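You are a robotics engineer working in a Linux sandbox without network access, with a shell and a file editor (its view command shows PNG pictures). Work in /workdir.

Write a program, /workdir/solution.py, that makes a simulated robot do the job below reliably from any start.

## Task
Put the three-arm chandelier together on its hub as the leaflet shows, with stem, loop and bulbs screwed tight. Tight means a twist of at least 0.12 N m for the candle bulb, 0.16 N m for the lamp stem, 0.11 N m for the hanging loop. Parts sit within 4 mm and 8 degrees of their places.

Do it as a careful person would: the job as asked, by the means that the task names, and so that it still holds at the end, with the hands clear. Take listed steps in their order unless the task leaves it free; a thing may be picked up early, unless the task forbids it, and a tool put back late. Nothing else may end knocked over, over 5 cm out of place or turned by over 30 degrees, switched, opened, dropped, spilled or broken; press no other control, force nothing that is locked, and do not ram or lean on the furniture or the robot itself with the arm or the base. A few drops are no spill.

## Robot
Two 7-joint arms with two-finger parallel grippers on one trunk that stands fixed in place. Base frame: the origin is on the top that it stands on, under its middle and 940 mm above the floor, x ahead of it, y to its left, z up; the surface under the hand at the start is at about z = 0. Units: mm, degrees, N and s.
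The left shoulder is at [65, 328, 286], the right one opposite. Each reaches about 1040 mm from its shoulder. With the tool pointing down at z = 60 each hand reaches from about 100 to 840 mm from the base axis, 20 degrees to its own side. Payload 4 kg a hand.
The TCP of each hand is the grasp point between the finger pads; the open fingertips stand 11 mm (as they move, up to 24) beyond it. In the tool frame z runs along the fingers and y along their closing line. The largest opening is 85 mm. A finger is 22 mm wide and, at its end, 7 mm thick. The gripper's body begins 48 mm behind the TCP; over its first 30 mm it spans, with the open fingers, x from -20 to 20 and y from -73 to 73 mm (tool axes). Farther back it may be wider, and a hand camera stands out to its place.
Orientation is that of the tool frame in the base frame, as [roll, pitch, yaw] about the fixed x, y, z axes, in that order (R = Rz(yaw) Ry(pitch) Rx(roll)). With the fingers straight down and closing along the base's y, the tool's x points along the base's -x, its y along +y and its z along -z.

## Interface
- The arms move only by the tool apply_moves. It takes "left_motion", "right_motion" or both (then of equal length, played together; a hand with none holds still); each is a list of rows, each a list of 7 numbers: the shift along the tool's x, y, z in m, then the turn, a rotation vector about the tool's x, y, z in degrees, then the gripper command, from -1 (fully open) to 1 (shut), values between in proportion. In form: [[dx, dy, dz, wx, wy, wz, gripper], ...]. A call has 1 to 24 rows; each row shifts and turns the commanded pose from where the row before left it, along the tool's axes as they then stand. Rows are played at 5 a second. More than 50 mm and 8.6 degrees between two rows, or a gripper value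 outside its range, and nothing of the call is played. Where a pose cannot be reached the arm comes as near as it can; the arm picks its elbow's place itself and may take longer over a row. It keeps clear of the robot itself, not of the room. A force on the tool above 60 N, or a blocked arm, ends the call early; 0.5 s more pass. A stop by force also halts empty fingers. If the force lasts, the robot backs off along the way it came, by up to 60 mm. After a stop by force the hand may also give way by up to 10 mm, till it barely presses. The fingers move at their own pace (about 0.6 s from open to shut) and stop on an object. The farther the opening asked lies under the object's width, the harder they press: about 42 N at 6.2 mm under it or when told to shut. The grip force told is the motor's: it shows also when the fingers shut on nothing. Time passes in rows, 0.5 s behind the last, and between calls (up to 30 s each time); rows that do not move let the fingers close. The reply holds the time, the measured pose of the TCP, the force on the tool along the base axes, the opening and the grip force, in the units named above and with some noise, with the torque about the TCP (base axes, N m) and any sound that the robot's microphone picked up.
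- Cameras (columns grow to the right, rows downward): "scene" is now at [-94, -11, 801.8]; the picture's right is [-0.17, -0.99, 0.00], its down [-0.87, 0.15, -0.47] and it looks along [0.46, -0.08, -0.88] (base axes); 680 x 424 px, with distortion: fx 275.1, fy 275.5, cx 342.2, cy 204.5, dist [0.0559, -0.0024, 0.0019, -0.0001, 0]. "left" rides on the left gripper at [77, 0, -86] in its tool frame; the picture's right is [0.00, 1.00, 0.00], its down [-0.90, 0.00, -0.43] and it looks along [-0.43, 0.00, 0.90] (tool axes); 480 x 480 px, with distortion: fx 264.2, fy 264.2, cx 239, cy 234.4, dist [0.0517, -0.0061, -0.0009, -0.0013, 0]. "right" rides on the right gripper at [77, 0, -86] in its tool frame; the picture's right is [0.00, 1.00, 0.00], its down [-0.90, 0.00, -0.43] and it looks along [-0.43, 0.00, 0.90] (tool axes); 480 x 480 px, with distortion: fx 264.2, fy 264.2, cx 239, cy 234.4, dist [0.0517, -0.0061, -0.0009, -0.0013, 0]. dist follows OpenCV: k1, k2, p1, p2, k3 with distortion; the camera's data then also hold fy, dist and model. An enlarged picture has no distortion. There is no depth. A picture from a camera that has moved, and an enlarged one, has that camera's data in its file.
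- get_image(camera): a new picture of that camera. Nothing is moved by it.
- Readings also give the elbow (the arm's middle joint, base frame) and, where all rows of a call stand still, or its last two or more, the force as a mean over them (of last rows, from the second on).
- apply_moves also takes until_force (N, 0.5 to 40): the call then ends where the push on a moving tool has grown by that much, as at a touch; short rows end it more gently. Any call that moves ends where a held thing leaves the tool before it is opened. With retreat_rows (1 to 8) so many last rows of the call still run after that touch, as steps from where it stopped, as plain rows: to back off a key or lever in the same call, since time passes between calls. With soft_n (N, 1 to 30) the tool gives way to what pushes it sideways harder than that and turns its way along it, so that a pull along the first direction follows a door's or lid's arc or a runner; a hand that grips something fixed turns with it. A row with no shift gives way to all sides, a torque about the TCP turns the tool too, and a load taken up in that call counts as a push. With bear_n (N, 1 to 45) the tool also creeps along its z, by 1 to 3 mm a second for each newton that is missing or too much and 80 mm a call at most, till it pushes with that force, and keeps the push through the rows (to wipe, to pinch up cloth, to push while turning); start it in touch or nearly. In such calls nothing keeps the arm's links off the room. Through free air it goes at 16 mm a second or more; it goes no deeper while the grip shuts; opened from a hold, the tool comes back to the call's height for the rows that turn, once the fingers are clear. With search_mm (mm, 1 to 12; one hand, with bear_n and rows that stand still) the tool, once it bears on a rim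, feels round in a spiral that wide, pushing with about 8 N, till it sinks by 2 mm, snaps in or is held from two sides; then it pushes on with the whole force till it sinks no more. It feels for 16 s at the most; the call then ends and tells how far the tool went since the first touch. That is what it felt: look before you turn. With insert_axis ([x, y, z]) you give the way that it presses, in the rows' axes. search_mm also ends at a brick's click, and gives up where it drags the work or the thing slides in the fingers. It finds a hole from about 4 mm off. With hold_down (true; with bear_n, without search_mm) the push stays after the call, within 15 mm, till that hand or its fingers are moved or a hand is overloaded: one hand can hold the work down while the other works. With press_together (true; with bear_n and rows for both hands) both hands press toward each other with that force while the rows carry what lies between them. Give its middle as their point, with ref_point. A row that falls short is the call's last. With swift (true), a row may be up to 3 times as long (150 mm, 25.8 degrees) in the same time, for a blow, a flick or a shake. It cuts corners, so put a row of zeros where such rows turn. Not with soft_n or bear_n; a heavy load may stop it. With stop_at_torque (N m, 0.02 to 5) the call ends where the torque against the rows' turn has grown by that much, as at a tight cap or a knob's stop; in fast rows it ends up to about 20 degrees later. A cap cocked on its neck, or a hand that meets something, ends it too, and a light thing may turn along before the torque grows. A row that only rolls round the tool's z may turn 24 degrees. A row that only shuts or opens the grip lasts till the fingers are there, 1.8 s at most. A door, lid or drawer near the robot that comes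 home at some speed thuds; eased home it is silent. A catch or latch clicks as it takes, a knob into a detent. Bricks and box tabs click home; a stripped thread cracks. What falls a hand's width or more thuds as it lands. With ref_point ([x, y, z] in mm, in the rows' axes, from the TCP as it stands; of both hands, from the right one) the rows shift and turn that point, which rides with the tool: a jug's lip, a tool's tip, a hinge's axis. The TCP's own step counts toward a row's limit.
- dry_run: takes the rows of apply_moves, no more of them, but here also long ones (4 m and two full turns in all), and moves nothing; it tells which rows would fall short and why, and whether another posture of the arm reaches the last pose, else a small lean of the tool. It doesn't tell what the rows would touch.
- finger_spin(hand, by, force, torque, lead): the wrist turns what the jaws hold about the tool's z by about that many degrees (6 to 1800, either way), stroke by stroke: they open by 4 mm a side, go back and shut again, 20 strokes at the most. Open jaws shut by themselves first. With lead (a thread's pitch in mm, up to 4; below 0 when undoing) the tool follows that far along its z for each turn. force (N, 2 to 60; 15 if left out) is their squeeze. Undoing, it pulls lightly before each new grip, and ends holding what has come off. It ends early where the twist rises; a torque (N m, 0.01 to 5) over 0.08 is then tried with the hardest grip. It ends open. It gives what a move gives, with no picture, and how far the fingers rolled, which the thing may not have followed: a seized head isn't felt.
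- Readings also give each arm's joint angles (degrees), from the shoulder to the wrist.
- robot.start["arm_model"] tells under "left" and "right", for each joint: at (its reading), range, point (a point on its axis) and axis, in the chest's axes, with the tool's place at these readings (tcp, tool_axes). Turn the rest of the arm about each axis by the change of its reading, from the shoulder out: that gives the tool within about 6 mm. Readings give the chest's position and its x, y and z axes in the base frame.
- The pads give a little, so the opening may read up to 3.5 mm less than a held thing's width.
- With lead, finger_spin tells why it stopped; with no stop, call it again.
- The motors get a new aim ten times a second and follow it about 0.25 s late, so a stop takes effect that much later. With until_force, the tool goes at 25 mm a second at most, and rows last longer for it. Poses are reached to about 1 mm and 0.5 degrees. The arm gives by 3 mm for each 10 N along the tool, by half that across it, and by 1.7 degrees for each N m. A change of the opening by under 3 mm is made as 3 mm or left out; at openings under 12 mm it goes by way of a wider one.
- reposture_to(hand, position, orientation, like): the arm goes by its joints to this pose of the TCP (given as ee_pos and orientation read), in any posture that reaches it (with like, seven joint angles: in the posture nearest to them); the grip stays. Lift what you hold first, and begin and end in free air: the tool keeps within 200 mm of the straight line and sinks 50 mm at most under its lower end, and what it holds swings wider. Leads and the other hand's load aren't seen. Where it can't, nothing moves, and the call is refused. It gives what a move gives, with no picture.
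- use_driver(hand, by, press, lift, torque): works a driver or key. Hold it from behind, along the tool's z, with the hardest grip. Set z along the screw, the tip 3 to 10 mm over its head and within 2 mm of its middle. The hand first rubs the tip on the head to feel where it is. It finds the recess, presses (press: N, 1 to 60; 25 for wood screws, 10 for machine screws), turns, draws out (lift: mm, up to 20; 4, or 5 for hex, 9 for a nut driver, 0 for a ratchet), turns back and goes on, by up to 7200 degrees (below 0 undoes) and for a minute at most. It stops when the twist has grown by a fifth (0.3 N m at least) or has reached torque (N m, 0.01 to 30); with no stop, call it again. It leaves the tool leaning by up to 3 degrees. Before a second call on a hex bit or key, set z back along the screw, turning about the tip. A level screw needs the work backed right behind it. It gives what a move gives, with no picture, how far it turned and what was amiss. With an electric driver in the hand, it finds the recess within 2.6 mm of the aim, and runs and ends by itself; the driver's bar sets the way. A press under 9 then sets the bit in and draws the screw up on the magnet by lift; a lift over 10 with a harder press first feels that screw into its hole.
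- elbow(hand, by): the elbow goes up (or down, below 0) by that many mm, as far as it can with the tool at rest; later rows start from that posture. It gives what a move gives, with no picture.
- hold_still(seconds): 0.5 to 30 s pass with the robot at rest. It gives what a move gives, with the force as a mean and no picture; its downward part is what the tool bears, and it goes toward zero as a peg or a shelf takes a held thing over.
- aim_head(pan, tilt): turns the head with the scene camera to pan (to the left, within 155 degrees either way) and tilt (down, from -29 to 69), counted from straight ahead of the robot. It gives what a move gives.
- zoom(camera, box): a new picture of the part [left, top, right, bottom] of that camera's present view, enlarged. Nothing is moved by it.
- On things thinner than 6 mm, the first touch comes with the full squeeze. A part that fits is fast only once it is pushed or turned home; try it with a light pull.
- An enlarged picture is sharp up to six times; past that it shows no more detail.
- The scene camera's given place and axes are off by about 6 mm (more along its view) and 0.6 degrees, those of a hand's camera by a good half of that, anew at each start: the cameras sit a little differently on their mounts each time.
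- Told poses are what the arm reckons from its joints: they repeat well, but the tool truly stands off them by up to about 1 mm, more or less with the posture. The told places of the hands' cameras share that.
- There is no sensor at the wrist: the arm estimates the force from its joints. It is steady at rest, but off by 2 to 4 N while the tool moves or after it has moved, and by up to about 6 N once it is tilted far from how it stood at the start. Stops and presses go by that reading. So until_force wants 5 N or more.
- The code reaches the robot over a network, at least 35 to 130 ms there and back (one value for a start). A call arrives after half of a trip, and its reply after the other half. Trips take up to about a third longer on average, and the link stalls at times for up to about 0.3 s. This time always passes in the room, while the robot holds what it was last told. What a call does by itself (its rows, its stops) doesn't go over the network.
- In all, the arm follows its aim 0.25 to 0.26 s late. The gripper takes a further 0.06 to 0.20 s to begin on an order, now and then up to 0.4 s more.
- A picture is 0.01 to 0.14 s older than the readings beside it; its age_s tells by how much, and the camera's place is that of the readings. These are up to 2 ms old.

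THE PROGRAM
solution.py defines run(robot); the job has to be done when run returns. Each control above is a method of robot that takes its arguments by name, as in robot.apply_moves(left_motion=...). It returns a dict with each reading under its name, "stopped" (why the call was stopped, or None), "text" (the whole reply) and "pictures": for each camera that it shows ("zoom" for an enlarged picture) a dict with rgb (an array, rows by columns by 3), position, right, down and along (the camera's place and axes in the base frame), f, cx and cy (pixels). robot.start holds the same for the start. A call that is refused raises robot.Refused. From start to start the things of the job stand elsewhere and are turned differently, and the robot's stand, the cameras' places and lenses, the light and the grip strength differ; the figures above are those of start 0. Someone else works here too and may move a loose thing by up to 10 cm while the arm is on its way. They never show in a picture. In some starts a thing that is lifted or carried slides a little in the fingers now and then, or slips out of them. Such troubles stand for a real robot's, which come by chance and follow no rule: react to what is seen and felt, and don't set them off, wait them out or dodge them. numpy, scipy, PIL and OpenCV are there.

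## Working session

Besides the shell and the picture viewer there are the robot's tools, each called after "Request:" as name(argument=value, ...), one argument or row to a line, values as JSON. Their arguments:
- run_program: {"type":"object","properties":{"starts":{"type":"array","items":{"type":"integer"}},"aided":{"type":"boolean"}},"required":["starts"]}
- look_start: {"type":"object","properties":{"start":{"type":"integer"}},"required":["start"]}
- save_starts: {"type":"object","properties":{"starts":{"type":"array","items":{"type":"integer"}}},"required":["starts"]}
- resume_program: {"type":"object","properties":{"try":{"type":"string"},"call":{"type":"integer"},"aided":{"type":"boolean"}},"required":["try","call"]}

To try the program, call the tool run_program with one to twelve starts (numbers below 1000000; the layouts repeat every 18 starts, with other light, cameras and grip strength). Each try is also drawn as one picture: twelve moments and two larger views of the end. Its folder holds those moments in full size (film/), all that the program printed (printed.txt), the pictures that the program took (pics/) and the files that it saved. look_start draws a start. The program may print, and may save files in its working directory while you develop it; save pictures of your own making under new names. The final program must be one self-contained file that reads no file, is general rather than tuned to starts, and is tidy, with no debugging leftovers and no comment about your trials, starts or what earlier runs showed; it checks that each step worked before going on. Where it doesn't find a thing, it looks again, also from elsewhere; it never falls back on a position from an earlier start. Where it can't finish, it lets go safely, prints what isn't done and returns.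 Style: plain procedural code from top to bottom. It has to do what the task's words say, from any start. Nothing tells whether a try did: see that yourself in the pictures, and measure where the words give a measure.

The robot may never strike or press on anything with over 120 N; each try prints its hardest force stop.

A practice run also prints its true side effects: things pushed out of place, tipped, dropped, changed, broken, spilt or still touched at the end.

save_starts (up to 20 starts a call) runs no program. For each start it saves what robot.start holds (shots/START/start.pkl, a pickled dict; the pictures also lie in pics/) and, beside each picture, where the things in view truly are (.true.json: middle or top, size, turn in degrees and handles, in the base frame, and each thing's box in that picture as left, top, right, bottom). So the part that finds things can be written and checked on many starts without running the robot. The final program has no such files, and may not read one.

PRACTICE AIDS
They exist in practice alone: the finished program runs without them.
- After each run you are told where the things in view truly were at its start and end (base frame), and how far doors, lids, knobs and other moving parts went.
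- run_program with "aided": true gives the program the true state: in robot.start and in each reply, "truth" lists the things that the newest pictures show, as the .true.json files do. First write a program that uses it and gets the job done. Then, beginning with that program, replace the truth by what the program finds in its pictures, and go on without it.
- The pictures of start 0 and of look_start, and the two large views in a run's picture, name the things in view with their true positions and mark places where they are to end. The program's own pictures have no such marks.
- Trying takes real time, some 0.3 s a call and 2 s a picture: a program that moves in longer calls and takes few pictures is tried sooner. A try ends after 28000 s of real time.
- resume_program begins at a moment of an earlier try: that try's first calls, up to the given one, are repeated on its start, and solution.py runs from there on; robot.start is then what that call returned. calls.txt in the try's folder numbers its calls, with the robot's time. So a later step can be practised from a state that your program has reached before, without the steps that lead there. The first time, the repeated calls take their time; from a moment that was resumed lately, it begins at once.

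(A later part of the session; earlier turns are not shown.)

View /workdir/tmp/m.png

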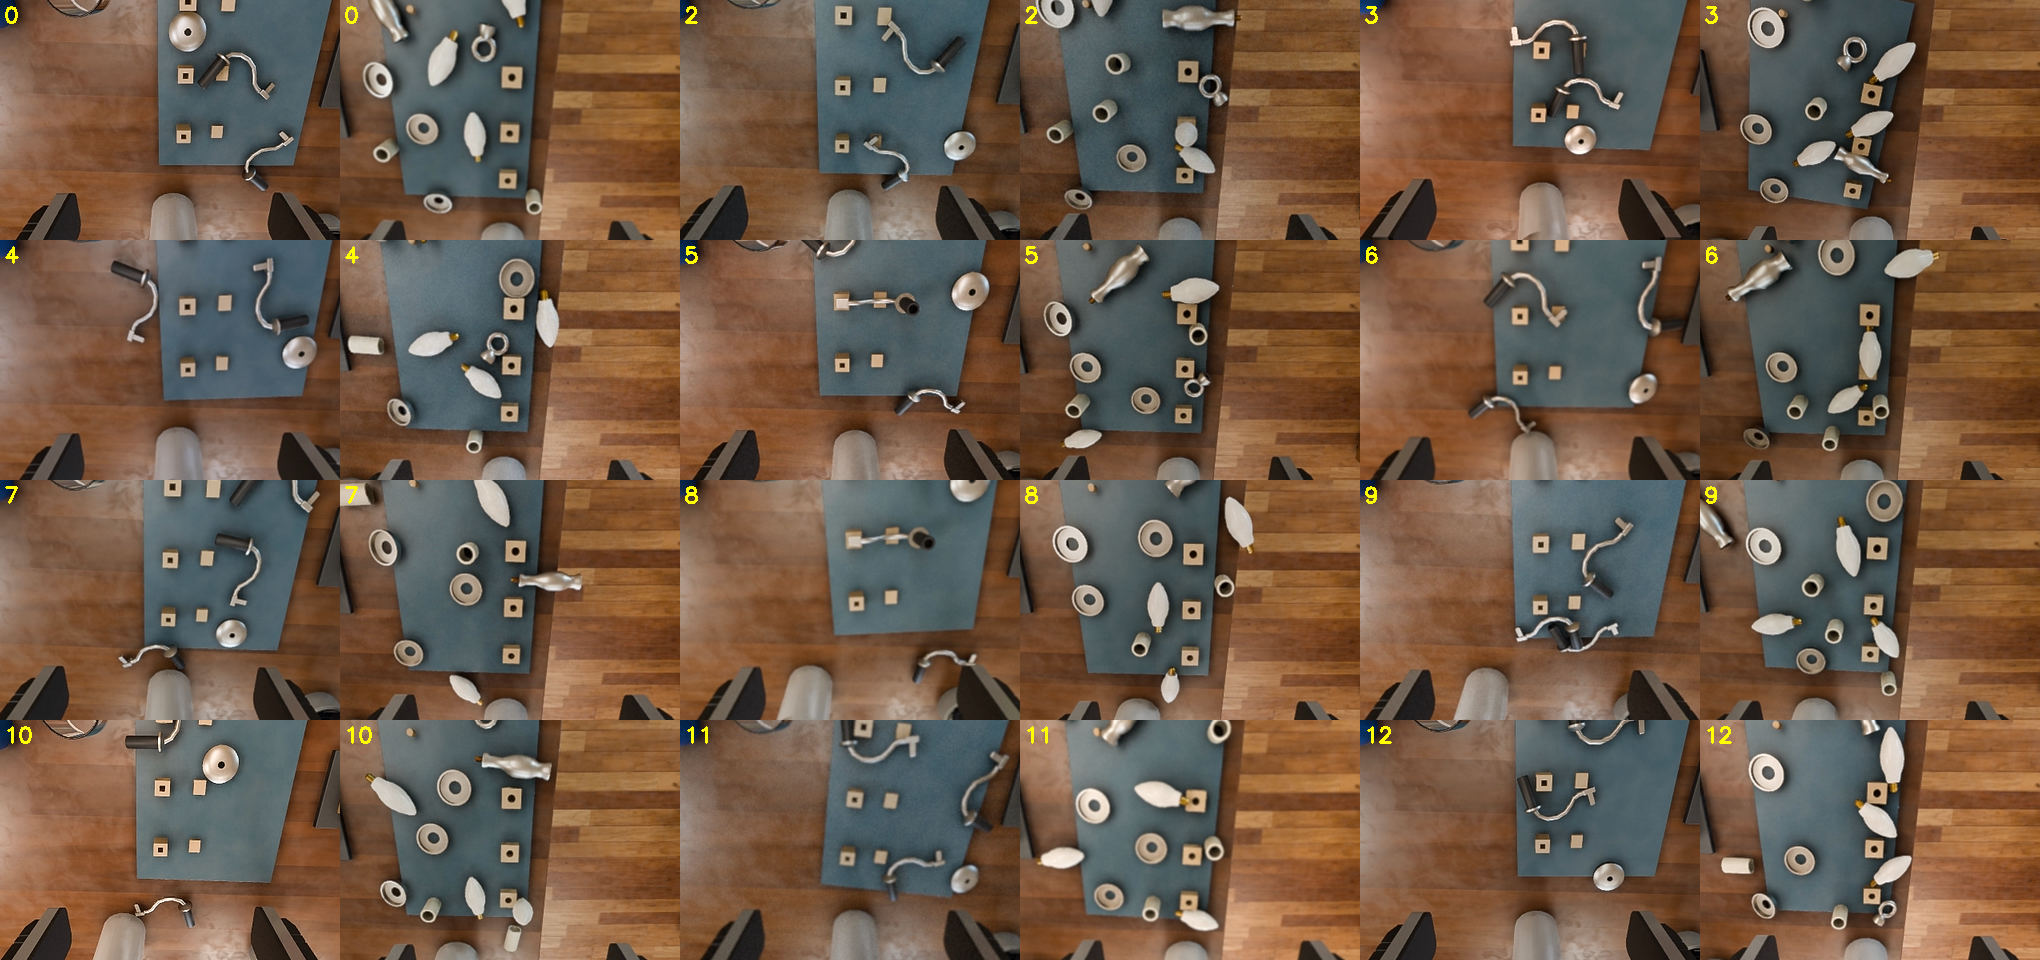

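```bash
cd /workdir && ls -la . src && cat build.sh && wc -l src/*.py
```

```text
.:
total 120
drwxr-xr-x  8 agent agent  4096 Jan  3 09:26 .
drwxr-xr-x 22 root  root   4096 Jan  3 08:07 ..
-rw-r--r--  1 agent agent  1917 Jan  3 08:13 base0.py
-rwxr-xr-x  1 agent agent   304 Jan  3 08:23 build.sh
-rw-r--r--  1 agent agent  1612 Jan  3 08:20 builds.py
-rw-r--r--  1 agent agent  1729 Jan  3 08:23 dev.py
-rw-r--r--  1 agent agent  1686 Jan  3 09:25 devtail.py
-rw-r--r--  1 agent agent  6283 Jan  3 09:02 exp0.py
-rw-r--r--  1 agent agent  1814 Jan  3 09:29 exp1.py
-rw-r--r--  1 agent agent   644 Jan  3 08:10 mont.py
drwxr-xr-x  2 agent agent  4096 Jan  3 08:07 pics
drwxr-xr-x 37 agent agent  4096 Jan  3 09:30 runs
-rw-r--r--  1 agent agent  3057 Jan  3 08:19 shapefit.py
drwxr-xr-x 20 agent agent  4096 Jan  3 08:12 shots
-rw-r--r--  1 agent agent   290 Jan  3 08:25 show.py
-rw-r--r--  1 agent agent 33563 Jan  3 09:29 solution.py
drwxr-xr-x  2 agent agent  4096 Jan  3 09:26 src
drwxr-xr-x  3 agent agent  4096 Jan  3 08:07 start0
-rw-r--r--  1 agent agent   440 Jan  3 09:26 t1.py
drwxr-xr-x  2 agent agent  4096 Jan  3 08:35 tmp

src:
total 48
drwxr-xr-x 2 agent agent 4096 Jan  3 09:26 .
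drwxr-xr-x 8 agent agent 4096 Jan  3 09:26 ..
-rw-r--r-- 1 agent agent 2013 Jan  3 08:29 00_head.py
-rw-r--r-- 1 agent agent 2247 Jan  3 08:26 10_shapes.py
-rw-r--r-- 1 agent agent 6596 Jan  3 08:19 12_solid.py
-rw-r--r-- 1 agent agent 1949 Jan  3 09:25 14_hand.py
-rw-r--r-- 1 agent agent 7381 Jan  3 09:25 20_fit.py
-rw-r--r-- 1 agent agent 4094 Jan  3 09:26 22_match.py
-rw-r--r-- 1 agent agent 5783 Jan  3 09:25 30_robot.py
#!/bin/bash
# build.sh            -> final;   build.sh dev [exp.py] -> with logging
cd /workdir; cat src/*.py > solution.py
if [ -n "$1" ]; then cat devtail.py >> solution.py; shift; for f in "$@"; do cat $f >> solution.py; done; fi
python3 -c "import ast;ast.parse(open('/workdir/solution.py').read())"
   71 src/00_head.py
   31 src/10_shapes.py
  141 src/12_solid.py
   39 src/14_hand.py
  127 src/20_fit.py
   71 src/22_match.py
  135 src/30_robot.py
  615 total
```

```bash
cd /workdir && cat src/00_head.py src/10_shapes.py src/12_solid.py src/14_hand.py
```

```text
"""Puts the three-arm chandelier together on its hub, in the order of the leaflet.

Parts are found and measured by fitting their known outlines to the edges in pictures from
several sides. Lying parts are passed from hand to hand to get them upright. Lengths are in mm,
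angles in degrees, and poses are 4 x 4 matrices in the base frame unless they are named otherwise.
"""
from functools import lru_cache

import cv2
import numpy as np
from scipy.spatial.transform import Rotation

# ---------------------------------------------------------------- poses

X, Y, Z = np.eye(3)


def unit(v):
    return v / np.maximum(np.linalg.norm(v, axis=-1, keepdims=True), 1e-9)


def pose(rotation=np.eye(3), place=(0, 0, 0)):
    T = np.eye(4)
    T[:3, :3], T[:3, 3] = rotation, place
    return T


def shift(x, y, z):
    return pose(place=(x, y, z))


def turn(axis, angle):
    return pose(cv2.Rodrigues(np.radians(angle) * np.asarray(axis, float))[0])


def twist(v):
    """The pose made by a shift v[:3] and a rotation vector v[3:] in radians."""
    return pose(cv2.Rodrigues(np.array(v[3:], float))[0], v[:3])


def inverse(T):
    return pose(T[:3, :3].T, -T[:3, :3].T @ T[:3, 3])


def carry(T, points):
    return np.asarray(points, float) @ T[:3, :3].T + T[:3, 3]


def frame(z, x, place=(0, 0, 0)):
    """The pose with this z axis whose x axis comes nearest to x."""
    z = unit(np.asarray(z, float))
    y = unit(np.cross(z, x))
    return pose(np.stack([np.cross(y, z), y, z], 1), place)


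def angle_between(a, b):
    return np.degrees(np.arccos(np.clip(unit(a) @ unit(b), -1, 1)))


def apart(A, B):
    """Distance and angle between two poses."""
    cosine = (np.trace(A[:3, :3].T @ B[:3, :3]) - 1) / 2
    return np.linalg.norm(A[:3, 3] - B[:3, 3]), np.degrees(np.arccos(np.clip(cosine, -1, 1)))


def between(A, B, share):
    """The pose a share of the way from A to a pose B that is near it."""
    mixed = A * (1 - share) + B * share
    return frame(mixed[:3, 2], mixed[:3, 0], mixed[:3, 3])


# ---------------------------------------------------------------- the parts' shapes
# Each part has z up as it sits in the lamp, and its origin on the axis by which it is joined.
# ("round", x, profile): the (radius, z) profile turned about the upright through (x, 0).
# ("tube", radius, path): a round bar along an (x, z) path.  ("box", low corner, high corner).
# ("marks", corners): a closed line that is seen on the surface.

RING = [(15.1 * np.sin(a), 33.0 + 15.1 * np.cos(a)) for a in np.linspace(0, 2 * np.pi, 17)]
SLOT_RADIUS = 19.0
SOCKET_X = 96.0
SLOT = [(SLOT_RADIUS + a * 4.13, b * 4.13, 0) for a, b in ((1, 1), (-1, 1), (-1, -1), (1, -1))]
SHAPES = {
    "hub": [("round", 0, [(0, -28), (28, -28), (29, -26), (29, -1.9), (28, 0), (4.85, 0), (4.85, 38.3), (4, 40), (0, 40)])]
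           + [("marks", carry(turn(Z, a), SLOT)) for a in (0, 120, 240)],
    "arm": [("box", (-4, -4, -20), (4, 4, 0)), ("box", (-9, -6.9, 0), (9.3, 6.9, 7.8)),
            ("tube", 3.5, [(9.5, 4), (19, 3.8), (27.3, 0.4), (35.9, -8.1), (47, -16.5), (61.7, -19.7), (77, -16.1),
                           (89.8, -8), (94.5, -0.7)]),
            ("round", SOCKET_X, [(0, 0.8), (4, 0.8), (15, 6), (15, 9), (9.45, 9), (9.45, 59), (8.2, 61), (6.3, 61),
                                 (6.3, 46), (0, 46)])],
    "cover": [("round", 0, [(5.55, 0), (29, 0), (29, 9), (22, 13), (12, 15.5), (5.55, 16), (5.55, 0)])],
    "stem": [("round", 0, [(0, 20), (5.2, 20), (5.2, 0), (12.8, 0), (12.7, 4), (10.1, 11.6), (9.9, 21.4), (16, 33),
                           (15.9, 53.6), (8, 72.7), (8, 90.3), (11, 96.5), (10.9, 100.2), (3.7, 100.2), (3.7, 111),
                           (2.8, 112), (0, 112)])],
    "loop": [("round", 0, [(0, 13), (4.35, 13), (4.35, 0), (12, 0), (11.9, 8), (8.5, 14.7), (5.4, 18.2), (0, 18.2)]),
             ("tube", 3.45, RING)],
    "cup": [("round", 0, [(10.1, 0), (26, 0), (26, 13), (23.3, 13), (23.3, 3.5), (10.1, 3.5), (10.1, 0)])],
    "sleeve": [("round", 0, [(10.05, 0), (13.45, 0), (13.45, 46), (10.05, 46), (10.05, 0)])],
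    "bulb": [("round", 0, [(0, 0), (2.5, 0), (5.6, 3), (5.6, 14), (9, 14), (10.5, 18), (11.5, 25), (15.5, 34),
                           (17.5, 44), (17.2, 53), (14, 66), (8, 79), (2.5, 86), (0, 86)])],
}


def along(path, step):
    """Evenly spread points on a path, with its direction at each."""
    points, ways = [], []
    path = np.asarray(path, float)
    for a, b in zip(path[:-1], path[1:]):
        n = int(np.linalg.norm(b - a) / step + 0.6)
        points += [a + (b - a) * (k + 0.5) / n for k in range(n)]
        ways += [unit(b - a)] * n
    return np.array(points), np.array(ways)


def path_distance(u, v, path):
    """Distance from plane points to a path, and whether the closed path encloses them."""
    distance, inside = np.full(u.shape, 1e6, np.float32), np.zeros(u.shape, bool)
    for (a, b), (c, d) in zip(path[:-1], path[1:]):
        if a == 0 and c == 0:
            continue
        s = np.clip(((u - a) * (c - a) + (v - b) * (d - b)) / ((c - a) ** 2 + (d - b) ** 2), 0, 1)
        distance = np.minimum(distance, np.hypot(u - a - s * (c - a), v - b - s * (d - b)))
        if b != d:
            inside ^= ((b > v) != (d > v)) & (u < a + (v - b) * (c - a) / (d - b))
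    return distance, inside


def box_distance(points, low, high):
    out = np.maximum(np.asarray(low) - points, points - np.asarray(high))
    return np.linalg.norm(np.maximum(out, 0), axis=-1) + np.minimum(out.max(-1), 0)


def surface_distance(kind, points):
    """Signed distance from points in a part's frame to its surface."""
    x, y, z = np.moveaxis(points, -1, 0)
    nearest = np.full(x.shape, 1e6)
    for form, *size in SHAPES[kind]:
        if form == "round":
            distance, inside = path_distance(np.hypot(x - size[0], y), z, size[1])
            nearest = np.minimum(nearest, np.where(inside, -distance, distance))
        elif form == "tube":
            nearest = np.minimum(nearest, np.hypot(path_distance(x, z, size[1])[0], y) - size[0])
        elif form == "box":
            nearest = np.minimum(nearest, box_distance(points, *size))
    return nearest


@lru_cache(None)
def bounds(kind):
    corners = []
    for form, *size in SHAPES[kind]:
        if form == "round":
            corners += [(size[0] + s * r, s * r, z) for r, z in size[1] for s in (-1, 1)]
        elif form == "tube":
            corners += [np.array([x, 0, z]) + s * size[0] for x, z in size[1] for s in (-1, 1)]
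        elif form == "box":
            corners += size
    return np.min(corners, 0).astype(float), np.max(corners, 0).astype(float)


@lru_cache(None)
def voxels(kind):
    """The inside of a part on a grid of half millimetres, and the grid's first point."""
    low, high = bounds(kind)
    xs, ys, zs = (np.arange(a - 1, b + 1.2, 0.5, dtype=np.float32) for a, b in zip(low, high))
    slabs = [surface_distance(kind, np.stack(np.meshgrid(part, ys, zs, indexing="ij"), -1)) < -0.45
             for part in np.array_split(xs, len(xs) // 4)]
    return np.concatenate(slabs), low - 1


@lru_cache(None)
def samples(kind, step):
    """The points from which a part's outline is drawn.

    creases: point, direction and the normals of both faces (opposed where the edge always shows);
    walls: x of the axis, radius, z and the profile's direction; bars: point, direction, radius.
    """
    creases, walls, bars = [np.zeros((0, 12))], [np.zeros((0, 5))], [np.zeros((0, 7))]
    for form, *size in SHAPES[kind]:
        lines = []
        if form == "round":
            profile = np.array(size[1], float)
            points, ways = along(profile, step)
            walls.append(np.c_[np.full(len(points), size[0]), points, ways][ways[:, 1] > 0.05])
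            ways = unit(np.diff(profile, axis=0))
            for (r, z), before, after in zip(profile[1:], ways, np.roll(ways, -1, 0)):
                a = np.linspace(0, 2 * np.pi, int(2 * np.pi * r / step), endpoint=False)
                out = np.stack([np.cos(a), np.sin(a), 0 * a], 1)
                first, second = (out * way[1] - Z * way[0] for way in (before, after))
                creases.append(np.c_[out * r + (size[0], 0, z), np.cross(Z, out), first,
                                     -first if before @ after < 0.75 else second])
        elif form == "tube":
            points, ways = along([(x, 0, z) for x, z in size[1]], step)
            bars.append(np.c_[points, ways, np.full(len(points), size[0])])
        elif form == "box":
            low, high = np.array(size, float)
            picks = [np.array(p) for p in np.ndindex(2, 2, 2)]
            lines = [[np.where(p, high, low), np.where(q, high, low)] for p in picks for q in picks
                     if (q >= p).all() and (q - p).sum() == 1]
        else:
            lines = [[*size[0], size[0][0]]]
        for line in lines:
            points, ways = along(line, step)
            if len(points):
                creases.append(np.c_[points, ways, np.tile([1, 1, 1, -1, -1, -1], (len(points), 1))])
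    return np.concatenate(creases), np.concatenate(walls), np.concatenate(bars)


def hidden_by(kind, points, eye):
    """Which points a part hides from an eye; all in the part's frame."""
    grid, first = voxels(kind)
    low, high = bounds(kind)
    way = unit(eye - points) + 1e-9
    a, b = (low - points) / way, (high - points) / way
    enter, leave = np.maximum(np.minimum(a, b).max(1), 0), np.maximum(a, b).min(1)
    depth = enter[:, None] + (leave - enter)[:, None] * np.linspace(0.05, 1, 36) ** 1.5
    cell = np.rint((points[:, None] + depth[..., None] * way[:, None] - first) * 2)
    cell = np.clip(cell, 0, np.array(grid.shape) - 1).astype(int)
    return grid[cell[..., 0], cell[..., 1], cell[..., 2]].any(1) & (leave > enter)


def outline(kind, eye, step):
    """Points and directions of the edges that an eye sees on a part; all in the part's frame."""
    creases, walls, bars = samples(kind, step)
    sight = eye - creases[:, :3]
    found = [creases[(sight * creases[:, 6:9]).sum(1) * (sight * creases[:, 9:]).sum(1) <= 0, :6]]
    x, r, z, dr, dz = walls.T
    cosine = (r - dr / dz * (z - eye[2])) / np.maximum(np.hypot(eye[0] - x, eye[1]), 1e-6)
    aside = unit(np.cross(bars[:, 3:6], eye - bars[:, :3])) * bars[:, 6:]
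    for side in (-1, 1):
        a = np.arctan2(eye[1], eye[0] - x) + side * np.arccos(np.clip(cosine, -1, 1))
        c, s = np.cos(a), np.sin(a)
        found.append(np.stack([x + r * c, r * s, z, dr * c, dr * s, dz], 1)[abs(cosine) < 0.95])
        found.append(np.c_[bars[:, :3] + side * aside, bars[:, 3:6]])
    found = np.concatenate(found)
    found = found[abs((unit(eye - found[:, :3]) * found[:, 3:]).sum(1)) < 0.96]
    found = found[~hidden_by(kind, found[:, :3], eye)]
    return found[:, :3], found[:, 3:]


def middle(kind, T):
    return carry(T, np.mean(bounds(kind), 0))


# ---------------------------------------------------------------- the robot's shape

LIMB_RADIUS = 52.0


def fingertip(width):
    """How far the fingertips stand beyond the TCP at this opening."""
    return np.sqrt(57.5 ** 2 - (width / 2 - 5.5) ** 2) - 33


def hand_boxes(width):
    """The hand as boxes (low corner, high corner) in the tool frame: pads first, cameras last."""
    y, tip = width / 2, fingertip(width)
    finger = [((-11, y, tip - 38), (11, y + 7, tip)), ((-8, y + 6, tip - 45), (8, y + 13.5, tip - 6)),
              ((-19, y, -75), (19, y + 15, tip - 37)), ((-14, y + 12, -80), (14, y + 33, tip - 43)),
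              ((-14, 20, -95), (14, 62 + width / 8, -52 + width / 8))]
    pairs = [box for (a, b, c), (d, e, f) in finger for box in (((a, b, c), (d, e, f)), ((a, -e, c), (d, -b, f)))]
    return np.array(pairs + [((-20, -43, -104), (20, 43, -48)), ((-38, -27, -260), (38, 27, -101)),
                             ((-27, -38, -260), (27, 38, -101)), ((-58, -18, -121), (-30, 18, -82)),
                             ((30, -46, -170), (80, 46, -136)), ((60, -20, -118), (100, 20, -82))], float)


def hidden_by_hand(width, points, eye):
    """Which points a hand hides from an eye; all in the tool frame."""
    boxes = hand_boxes(width) + np.array([[-1.0], [1.0]])
    boxes = boxes[box_distance(eye, boxes[:, 0], boxes[:, 1]) > 5]
    way = (eye - points + 1e-9)[:, None]
    a, b = (boxes[:, 0] - points[:, None]) / way, (boxes[:, 1] - points[:, None]) / way
    return (np.minimum(np.maximum(a, b).min(2), 1) > np.maximum(np.minimum(a, b).max(2), 0)).any(1)


def hidden_by_limbs(limbs, points, eye):
    """Which points the arms hide from an eye, given points along their middles."""
    limbs = limbs - eye
    depth = unit(points - eye) @ limbs.T
    return (((limbs ** 2).sum(1) - depth ** 2 < LIMB_RADIUS ** 2) & (depth > 0)
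            & (depth < np.linalg.norm(points - eye, axis=1, keepdims=True))).any(1)
```

```bash
cd /workdir && cat src/20_fit.py src/22_match.py src/30_robot.py
```

```text
# ---------------------------------------------------------------- fitting outlines to pictures
# A view is a picture with its camera's pose ("eye"), its lens and the hands that may be in the way.


def edge_field(rgb, blur):
    """Per pixel, the products xx, xy and yy of the colour gradient."""
    image = cv2.GaussianBlur(np.sqrt(rgb.astype(np.float32) + 12) * 20, (0, 0), blur)
    gx, gy = (cv2.Sobel(image, cv2.CV_32F, a, 1 - a, scale=0.125) for a in (1, 0))
    return np.stack([(gx * gx).mean(2), (gx * gy).mean(2), (gy * gy).mean(2)], -1)


def edge_strength(field, nx, ny):
    """The gradient across a line with this normal, and what is left of it if a slant is held against it."""
    xx, xy, yy = np.moveaxis(field, -1, 0)
    across = np.maximum(xx * nx * nx + 2 * xy * nx * ny + yy * ny * ny, 0)
    slope = np.sqrt(across)
    return slope, np.maximum(slope - 2.2 * np.sqrt(np.maximum(xx + yy - across, 0)) - 0.3, 0)


def project(view, points):
    local = (points - view["eye"][:3, 3]) @ view["eye"][:3, :3]
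    return local[..., :2] / np.maximum(local[..., 2:], 1) * view["f"] + view["centre"]


def seen_outline(view, kind, T, step, others=()):
    """The part's outline in a view: its points in the room, their pixels and the normals there."""
    eye = view["eye"][:3, 3]
    points, ways = outline(kind, carry(inverse(T), eye), step)
    points, ways = carry(T, points), ways @ T[:3, :3].T
    pixels = project(view, points)
    keep = ((pixels > 3) & (pixels < np.array(view["rgb"].shape[1::-1]) - 4)).all(1)
    keep &= ~hidden_by_limbs(view["limbs"], points, eye)
    for tool, width in view["hands"]:
        back = inverse(tool)
        keep &= ~hidden_by_hand(width, carry(back, points), carry(back, eye))
    for other_kind, other_pose in others:
        back = inverse(other_pose)
        keep &= ~hidden_by(other_kind, carry(back, points), carry(back, eye))
    normals = unit(project(view, points + 0.1 * ways) - pixels)[:, ::-1] * (1, -1)
    return points[keep], pixels[keep], normals[keep]


def edges_near(view, kind, T, reach, step, others=()):
    """For each outline point: where it is, the way in which a move of it shows, the size of a pixel
    there, and the offsets (along that way) and weights of the strongest edges within reach."""
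    points, pixels, normals = seen_outline(view, kind, T, step, others)
    if len(points) == 0:
        return points, points, np.zeros(0), np.zeros((0, 6)), np.zeros((0, 6))
    local = carry(inverse(view["eye"]), points)
    way = np.c_[normals, -(normals * local[:, :2]).sum(1) / local[:, 2]] @ view["eye"][:3, :3].T
    grain = np.maximum(local[:, 2], 20) / view["f"]
    n = int(np.clip(reach / np.median(grain), 4, 70))
    line = (pixels[:, None] + np.arange(-n, n + 1)[:, None] * normals[:, None]).astype(np.float32)
    field = cv2.remap(view["field"], line, None, cv2.INTER_LINEAR)
    slope, strength = edge_strength(field, normals[:, :1], normals[:, 1:])
    before, at, after = slope[:, :-2], slope[:, 1:-1], slope[:, 2:]
    weight = ((at > before) & (at >= after)) * strength[:, 1:-1] ** 2 / (strength[:, 1:-1] ** 2 + 6)
    offset = np.arange(1 - n, n) + np.clip((after - before) / np.maximum(4 * at - 2 * before - 2 * after, 1e-6), -1, 1)
    best = np.argsort(-weight * (1 - 0.5 * abs(offset) / n), 1)[:, :6]
    return (points, way, grain, np.take_along_axis(offset, best, 1) * grain[:, None],
            np.take_along_axis(weight, best, 1))


def settle(J, offsets, weights, spread, stiffness, strain):
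    """The change of the unknowns that best lays the outline points on edges, against a spring."""
    change = np.zeros(J.shape[1])
    for _ in range(6):
        likely = weights * np.exp(-0.5 * ((offsets - (J @ change)[:, None]) / spread[:, None]) ** 2)
        likely /= (likely.sum(1, keepdims=True) + 0.25) * spread[:, None] ** 2 * 8
        change = np.linalg.solve((J.T * likely.sum(1)) @ J + stiffness,
                                 J.T @ (likely * offsets).sum(1) - stiffness @ strain)
    return change


def agreement(views, kind, T, others=()):
    """The share of the part's visible outline that lies on edges in the views."""
    found = [edges_near(view, kind, T, 1.0, 2.0, others) for view in views]
    _, _, grain, offsets, weights = (np.concatenate(a) for a in zip(*found))
    near = np.exp(-0.5 * (offsets / np.maximum(0.5, grain)[:, None]) ** 4)
    return float(np.minimum(2 * weights * near, 1).max(1, initial=0).sum() / (len(grain) + 10))


def fit_all(views, bodies, doubt, others=(), loose=None):
    """Lays the outlines of bodies on the edges of the views, from poses that are off by about doubt.

    A body is (kind, pose, slack); the slack is how far it may be off along and about its own axes.
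    loose gives the same for cameras that may be off on their mounts.
    The result is the poses, their agreement with the views, and the corrections of the loose cameras.
    """
    loose = loose or {}
    views = [dict(view) for view in views]
    kinds, poses, slacks = (list(a) for a in zip(*bodies))
    slack = np.array(slacks + [(0.15,) * 3 + (0.01,) * 3] * len(views) + list(loose.values()), float)
    stiffness = np.diag((slack * np.repeat([1, np.pi / 180], 3)).ravel() ** -2)
    mount = {camera: len(bodies) + len(views) + k for k, camera in enumerate(loose)}
    strain = np.zeros(slack.shape)
    for spread in [*np.geomspace(doubt, 0.3, 2 + int(2.5 * np.log(doubt / 0.3))), 0.22]:
        rows = []
        centres = [middle(kind, T) for kind, T in zip(kinds, poses)]
        for b, v in np.ndindex(len(bodies), len(views)):
            rest = [*others, *(pair for k, pair in enumerate(zip(kinds, poses)) if k != b)]
            points, way, grain, offsets, weights = edges_near(views[v], kinds[b], poses[b], 3 * spread,
                                                              3.0 if spread > 0.6 else 1.5, rest)
            J = np.zeros((len(points), *slack.shape))
            J[:, b] = np.c_[way, np.cross(points - centres[b], way)] @ np.kron(np.eye(2), poses[b][:3, :3])
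            points, way = carry(inverse(views[v]["eye"]), points), way @ views[v]["eye"][:3, :3]
            J[:, len(bodies) + v] = -np.c_[way, np.cross(points, way)]
            if views[v]["camera"] in mount:
                J[:, mount[views[v]["camera"]]] = J[:, len(bodies) + v]
            rows.append((J.reshape(len(points), slack.size), offsets, weights, np.maximum(spread, 0.8 * grain)))
        change = settle(*(np.concatenate(a) for a in zip(*rows)), stiffness, strain.ravel()).reshape(-1, 6)
        strain += change
        for b, kind in enumerate(kinds):
            centre = np.mean(bounds(kind), 0)
            poses[b] = poses[b] @ shift(*centre) @ twist(change[b]) @ shift(*-centre)
        for view, own in zip(views, change[len(bodies):]):
            view["eye"] = view["eye"] @ twist(own + (change[mount[view["camera"]]] if view["camera"] in mount else 0))
    scores = [agreement(views, kind, T, [*others, *(pair for k, pair in enumerate(zip(kinds, poses)) if k != b)])
              for b, (kind, T) in enumerate(zip(kinds, poses))]
    return poses, scores, {camera: twist(strain[k]) for camera, k in mount.items()}


def fit(views, kind, T, doubt, others=(), slack=(15, 15, 15, 15, 15, 15), loose=None):
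    poses, scores, _ = fit_all(views, [(kind, T, slack)], doubt, others, loose)
    return poses[0], scores[0]


# ---------------------------------------------------------------- finding things in pictures
# How a thing may rest: (roll, pitch, height of its middle, range of yaws that look different).

TIPPED = [(0, 0, 16, 1), (18, 0, 16, 360)]
RESTS = {"hub": [(0, 0, 88, 120)], "cover": TIPPED, "cup": TIPPED,
         "arm": [(side * roll, 0, 20, 360) for side in (-1, 1) for roll in (82, 100)] + [(0, 0, 61, 360)],
         "stem": [(90, 0, 22, 360), (0, 0, 65, 1)], "loop": [(102, 0, 16, 360), (0, 0, 33, 180)],
         "sleeve": [(90, 0, 19, 180), (0, 0, 28, 1)], "bulb": [(88, 0, 24, 360), (68, 0, 30, 360), (0, 0, 55, 1)],
         "arm board": [(0, 0, 20, 360)], "trim board": [(0, 0, 13, 360)]}
PLANE_Z = 20.0
SLANTS = 12


@lru_cache(None)
def stencils(kind, cell, aside, height):
    """A thing's resting poses with their outlines as cast on a level plane: slant, row and column of each point."""
    eye = np.array([aside, 0.0, height])
    low, high = bounds(kind)
    size = np.linalg.norm(high - low)
    made = []
    for roll, pitch, level, yaws in RESTS[kind]:
        step = 45 if RESTS[kind] is TIPPED else min(12, 400 * cell / size)
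        for yaw in np.linspace(0, yaws, int(yaws / step + 0.99), endpoint=False):
            T = (pose(place=eye * (level - PLANE_Z) / height) @ turn(Z, yaw) @ turn(Y, pitch) @ turn(X, roll)
                 @ pose(place=-(low + high) / 2))
            points, ways = outline(kind, carry(inverse(T), eye), 2.5 * cell)
            ends = carry(T, [points, points + ways])
            here, there = (eye + (ends - eye) * height / (height - ends[..., 2:]))[..., :2] / cell
            slant = np.arctan2(*(there - here).T[::-1]) / np.pi * SLANTS
            made.append((T, np.rint([np.rint(slant) % SLANTS, here[:, 1], here[:, 0]]).astype(int)))
    return made


def slant_maps(view, patch, cell, half):
    """For a square of the level plane as a view shows it: how near each cell is to an edge of each slant."""
    x, y = np.meshgrid(*[np.arange(-2 * half, 2 * half + 1) * cell / 2] * 2)
    pixels = project(view, carry(patch, np.stack([x, y, 0 * x], -1))).astype(np.float32)
    shrink = np.linalg.norm(pixels[2 * half, 2 * half] - pixels[2 * half + 1, 2 * half])
    smooth = cv2.GaussianBlur(view["rgb"], (0, 0), max(0.3, 0.4 * shrink))
    field = edge_field(cv2.remap(smooth, pixels, None, cv2.INTER_LINEAR, borderMode=cv2.BORDER_REPLICATE), 0.7)
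    inside = ((pixels > 0) & (pixels < view["rgb"].shape[1::-1])).all(-1)
    maps = []
    for a in np.arange(SLANTS) * np.pi / SLANTS:
        strength = edge_strength(field, float(-np.sin(a)), float(np.cos(a)))[1] * inside
        near = cv2.GaussianBlur(cv2.dilate(strength ** 2 / (strength ** 2 + 12), np.ones((3, 3))), (0, 0), 1.0)[::2, ::2]
        maps.append(near - 0.8 * cv2.blur(near, (15, 15)))
    return np.rint(np.array(maps) * 100).astype(np.int8)


def guesses(view, spot, kinds, cell=2, span=35):
    """The likeliest poses of these kinds within span cells of a spot, as (merit, kind, pose)."""
    sight = view["eye"][:3, 3] - (*spot[:2], PLANE_Z)
    patch = frame(Z, sight + 1e-3 * X, (*spot[:2], PLANE_Z))
    height = 1.3 ** np.rint(np.log(sight[2]) / np.log(1.3))
    aside = height * np.rint(np.hypot(*sight[:2]) / sight[2] * 7) / 7
    margin = 65
    windows = np.lib.stride_tricks.sliding_window_view(slant_maps(view, patch, cell, span + margin),
                                                       (2 * span + 1,) * 2, (1, 2))
    found = []
    for kind in kinds:
        made = stencils(kind, cell, aside, height)
        merits = np.array([windows[slant, row + margin, column + margin].sum(0, dtype=np.int16) / (len(row) + 8)
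                           for _, (slant, row, column) in made])
        for _ in range(4):
            k, row, column = np.unravel_index(merits.argmax(), merits.shape)
            found.append((merits[k, row, column], kind,
                          patch @ shift((column - span) * cell, (row - span) * cell, 0) @ made[k][0]))
            merits[:, max(row - 6, 0):row + 7, max(column - 6, 0):column + 7] = -100
    return found


# ---------------------------------------------------------------- talking to the robot

HANDS = ("left", "right")
OTHER = {"left": "right", "right": "left"}
OUTWARD = {"left": Y, "right": -Y}
link = {}
hands = {hand: {} for hand in HANDS}
cameras = {camera: {} for camera in (*HANDS, "scene")}
things = []


class Trouble(Exception):
    """A step did not go as planned."""


def take_readings(reply):
    for hand, state in hands.items():
        if hand + "_ee_pos" in reply:
            axes = Rotation.from_euler("xyz", reply[hand + "_orientation"], degrees=True).as_matrix()
            state.update(tool=pose(axes, reply[hand + "_ee_pos"]), width=float(reply[hand + "_gripper_width"]),
                         joints=np.array(reply[hand + "_joint angles"]), elbow=np.array(reply[hand + "_elbow"]),
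                         force=np.array(reply[hand + "_force"]), torque=np.array(reply[hand + "_torque"]))


def call(control, **arguments):
    robot = link["robot"]
    try:
        reply = getattr(robot, control)(**arguments)
    except robot.Refused as refusal:
        raise Trouble(f"{control} was refused: {refusal}") from refusal
    take_readings(reply)
    return reply


def camera_pose(picture):
    return frame(picture["along"], picture["right"], picture["position"])


def connect(robot):
    link["robot"] = robot
    things.clear()
    take_readings(robot.start)
    chest = pose(np.array(robot.start["chest axes"]).T, robot.start["chest position"])
    for hand, state in hands.items():
        model = robot.start["arm_model"][hand]
        _, shoulder, _, elbow, _, wrist, _, tcp = carry(chest, [*model["point"], model["tcp"]])
        state.update(aim=state["tool"], shoulder=shoulder, opening=85.0, load=None,
                     lengths=np.linalg.norm(np.diff([shoulder, elbow, wrist, tcp], axis=0), axis=1))
    for camera, state in cameras.items():
        picture = robot.start["pictures"][camera]
        state.update(mount=inverse(carrier(camera)) @ camera_pose(picture), correction=np.eye(4), f=picture["f"],
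                     centre=np.array([picture["cx"], picture["cy"]]), size=np.array(picture["rgb"].shape[1::-1]))


def carrier(camera):
    return hands[camera]["tool"] if camera in hands else np.eye(4)


def wrist_at(hand, tool):
    return tool[..., :3, 3] - tool[..., :3, 2] * hands[hand]["lengths"][2]


def limb(hand):
    """Points along the middle of an arm, from its foot to the hand."""
    state = hands[hand]
    return along([state["shoulder"] - 180 * Z, state["shoulder"], state["elbow"], wrist_at(hand, state["tool"]),
                  carry(state["tool"], -240 * Z)], 40)[0]


def rows_along(path, opening):
    """The rows of apply_moves that lead from the first pose of a path through the others."""
    grip = float(np.clip(1 - opening / 42.5, -1, 1))
    steps = [inverse(A) @ B for A, B in zip(path[:-1], path[1:])]
    return [[*(step[:3, 3] / 1000).tolist(), *Rotation.from_matrix(step[:3, :3]).as_rotvec(degrees=True).tolist(), grip]
            for step in steps]


def sweep(A, B, extra_roll=0, stride=45.0, swing=8.0):
    """Poses on the straight way from A to B; the tool may roll a whole turn more on it."""
    axis = unit(np.cross(A[:3, 2], B[:3, 2]))
    tilt = angle_between(A[:3, 2], B[:3, 2])
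    rest = (turn(axis, tilt) @ A)[:3, :3].T @ B[:3, :3]
    roll = np.degrees(np.arctan2(rest[1, 0], rest[0, 0])) + extra_roll
    n = int(max(apart(A, B)[0] / stride, np.hypot(tilt, roll) / swing)) + 1
    return [pose((turn(axis, tilt * s) @ A @ turn(Z, roll * s))[:3, :3], A[:3, 3] * (1 - s) + B[:3, 3] * s)
            for s in np.arange(1, n + 1) / n]


def play(hand, path, **options):
    """Moves a hand through the poses of a path; gives the reason if it was stopped.

    Rows count from the commanded pose ("aim"), which is followed here and drawn toward the readings.
    """
    state = hands[hand]
    while path:
        n = len(path) if len(path) <= 24 else min(24, len(path) - 4)
        rows = rows_along([state["aim"], *path[:n]], state["opening"])
        stopped = call("apply_moves", **{hand + "_motion": rows}, **options)["stopped"]
        distance, angle = apart(path[n - 1], state["tool"])
        if stopped or "bear_n" in options or distance > 4 or angle > 2:
            state["aim"] = state["tool"]
        elif apart(state["aim"], state["tool"])[0] > 15:
            state["aim"] = between(path[n - 1], state["tool"], 0.4)
        else:
            state["aim"] = path[n - 1]
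        if stopped:
            return stopped
        path = path[n:]
    return None


def glide(hand, goal, stride=25.0, **options):
    return play(hand, sweep(hands[hand]["aim"], goal, stride=stride), **options)


def set_fingers(hand, opening):
    hands[hand]["opening"] = opening
    play(hand, [hands[hand]["aim"]])


def snap(camera, target, size):
    """A view from a camera, enlarged to about this size round a point."""
    state = cameras[camera]
    lens = dict(state, eye=carrier(camera) @ state["mount"] @ state["correction"])
    depth = max(carry(inverse(lens["eye"]), target)[2], 30)
    half = state["size"] / 2 * np.clip(state["f"] * size / depth / state["size"][1], 1 / 6, 1)
    spot = np.clip(project(lens, np.asarray(target, float)), half, state["size"] - half)
    box = [int(round(a)) for a in (*(spot - half), *(spot + half))]
    picture = call("zoom", camera=camera, box=box)["pictures"]["zoom"]
    return dict(camera=camera, rgb=picture["rgb"], field=edge_field(picture["rgb"], 1.0), f=picture["f"],
                eye=camera_pose(picture) @ state["correction"], centre=np.array([picture["cx"], picture["cy"]]),
                hands=[(hand["tool"], hand["width"]) for hand in hands.values()],
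                limbs=np.concatenate([limb(hand) for hand in HANDS]))
```

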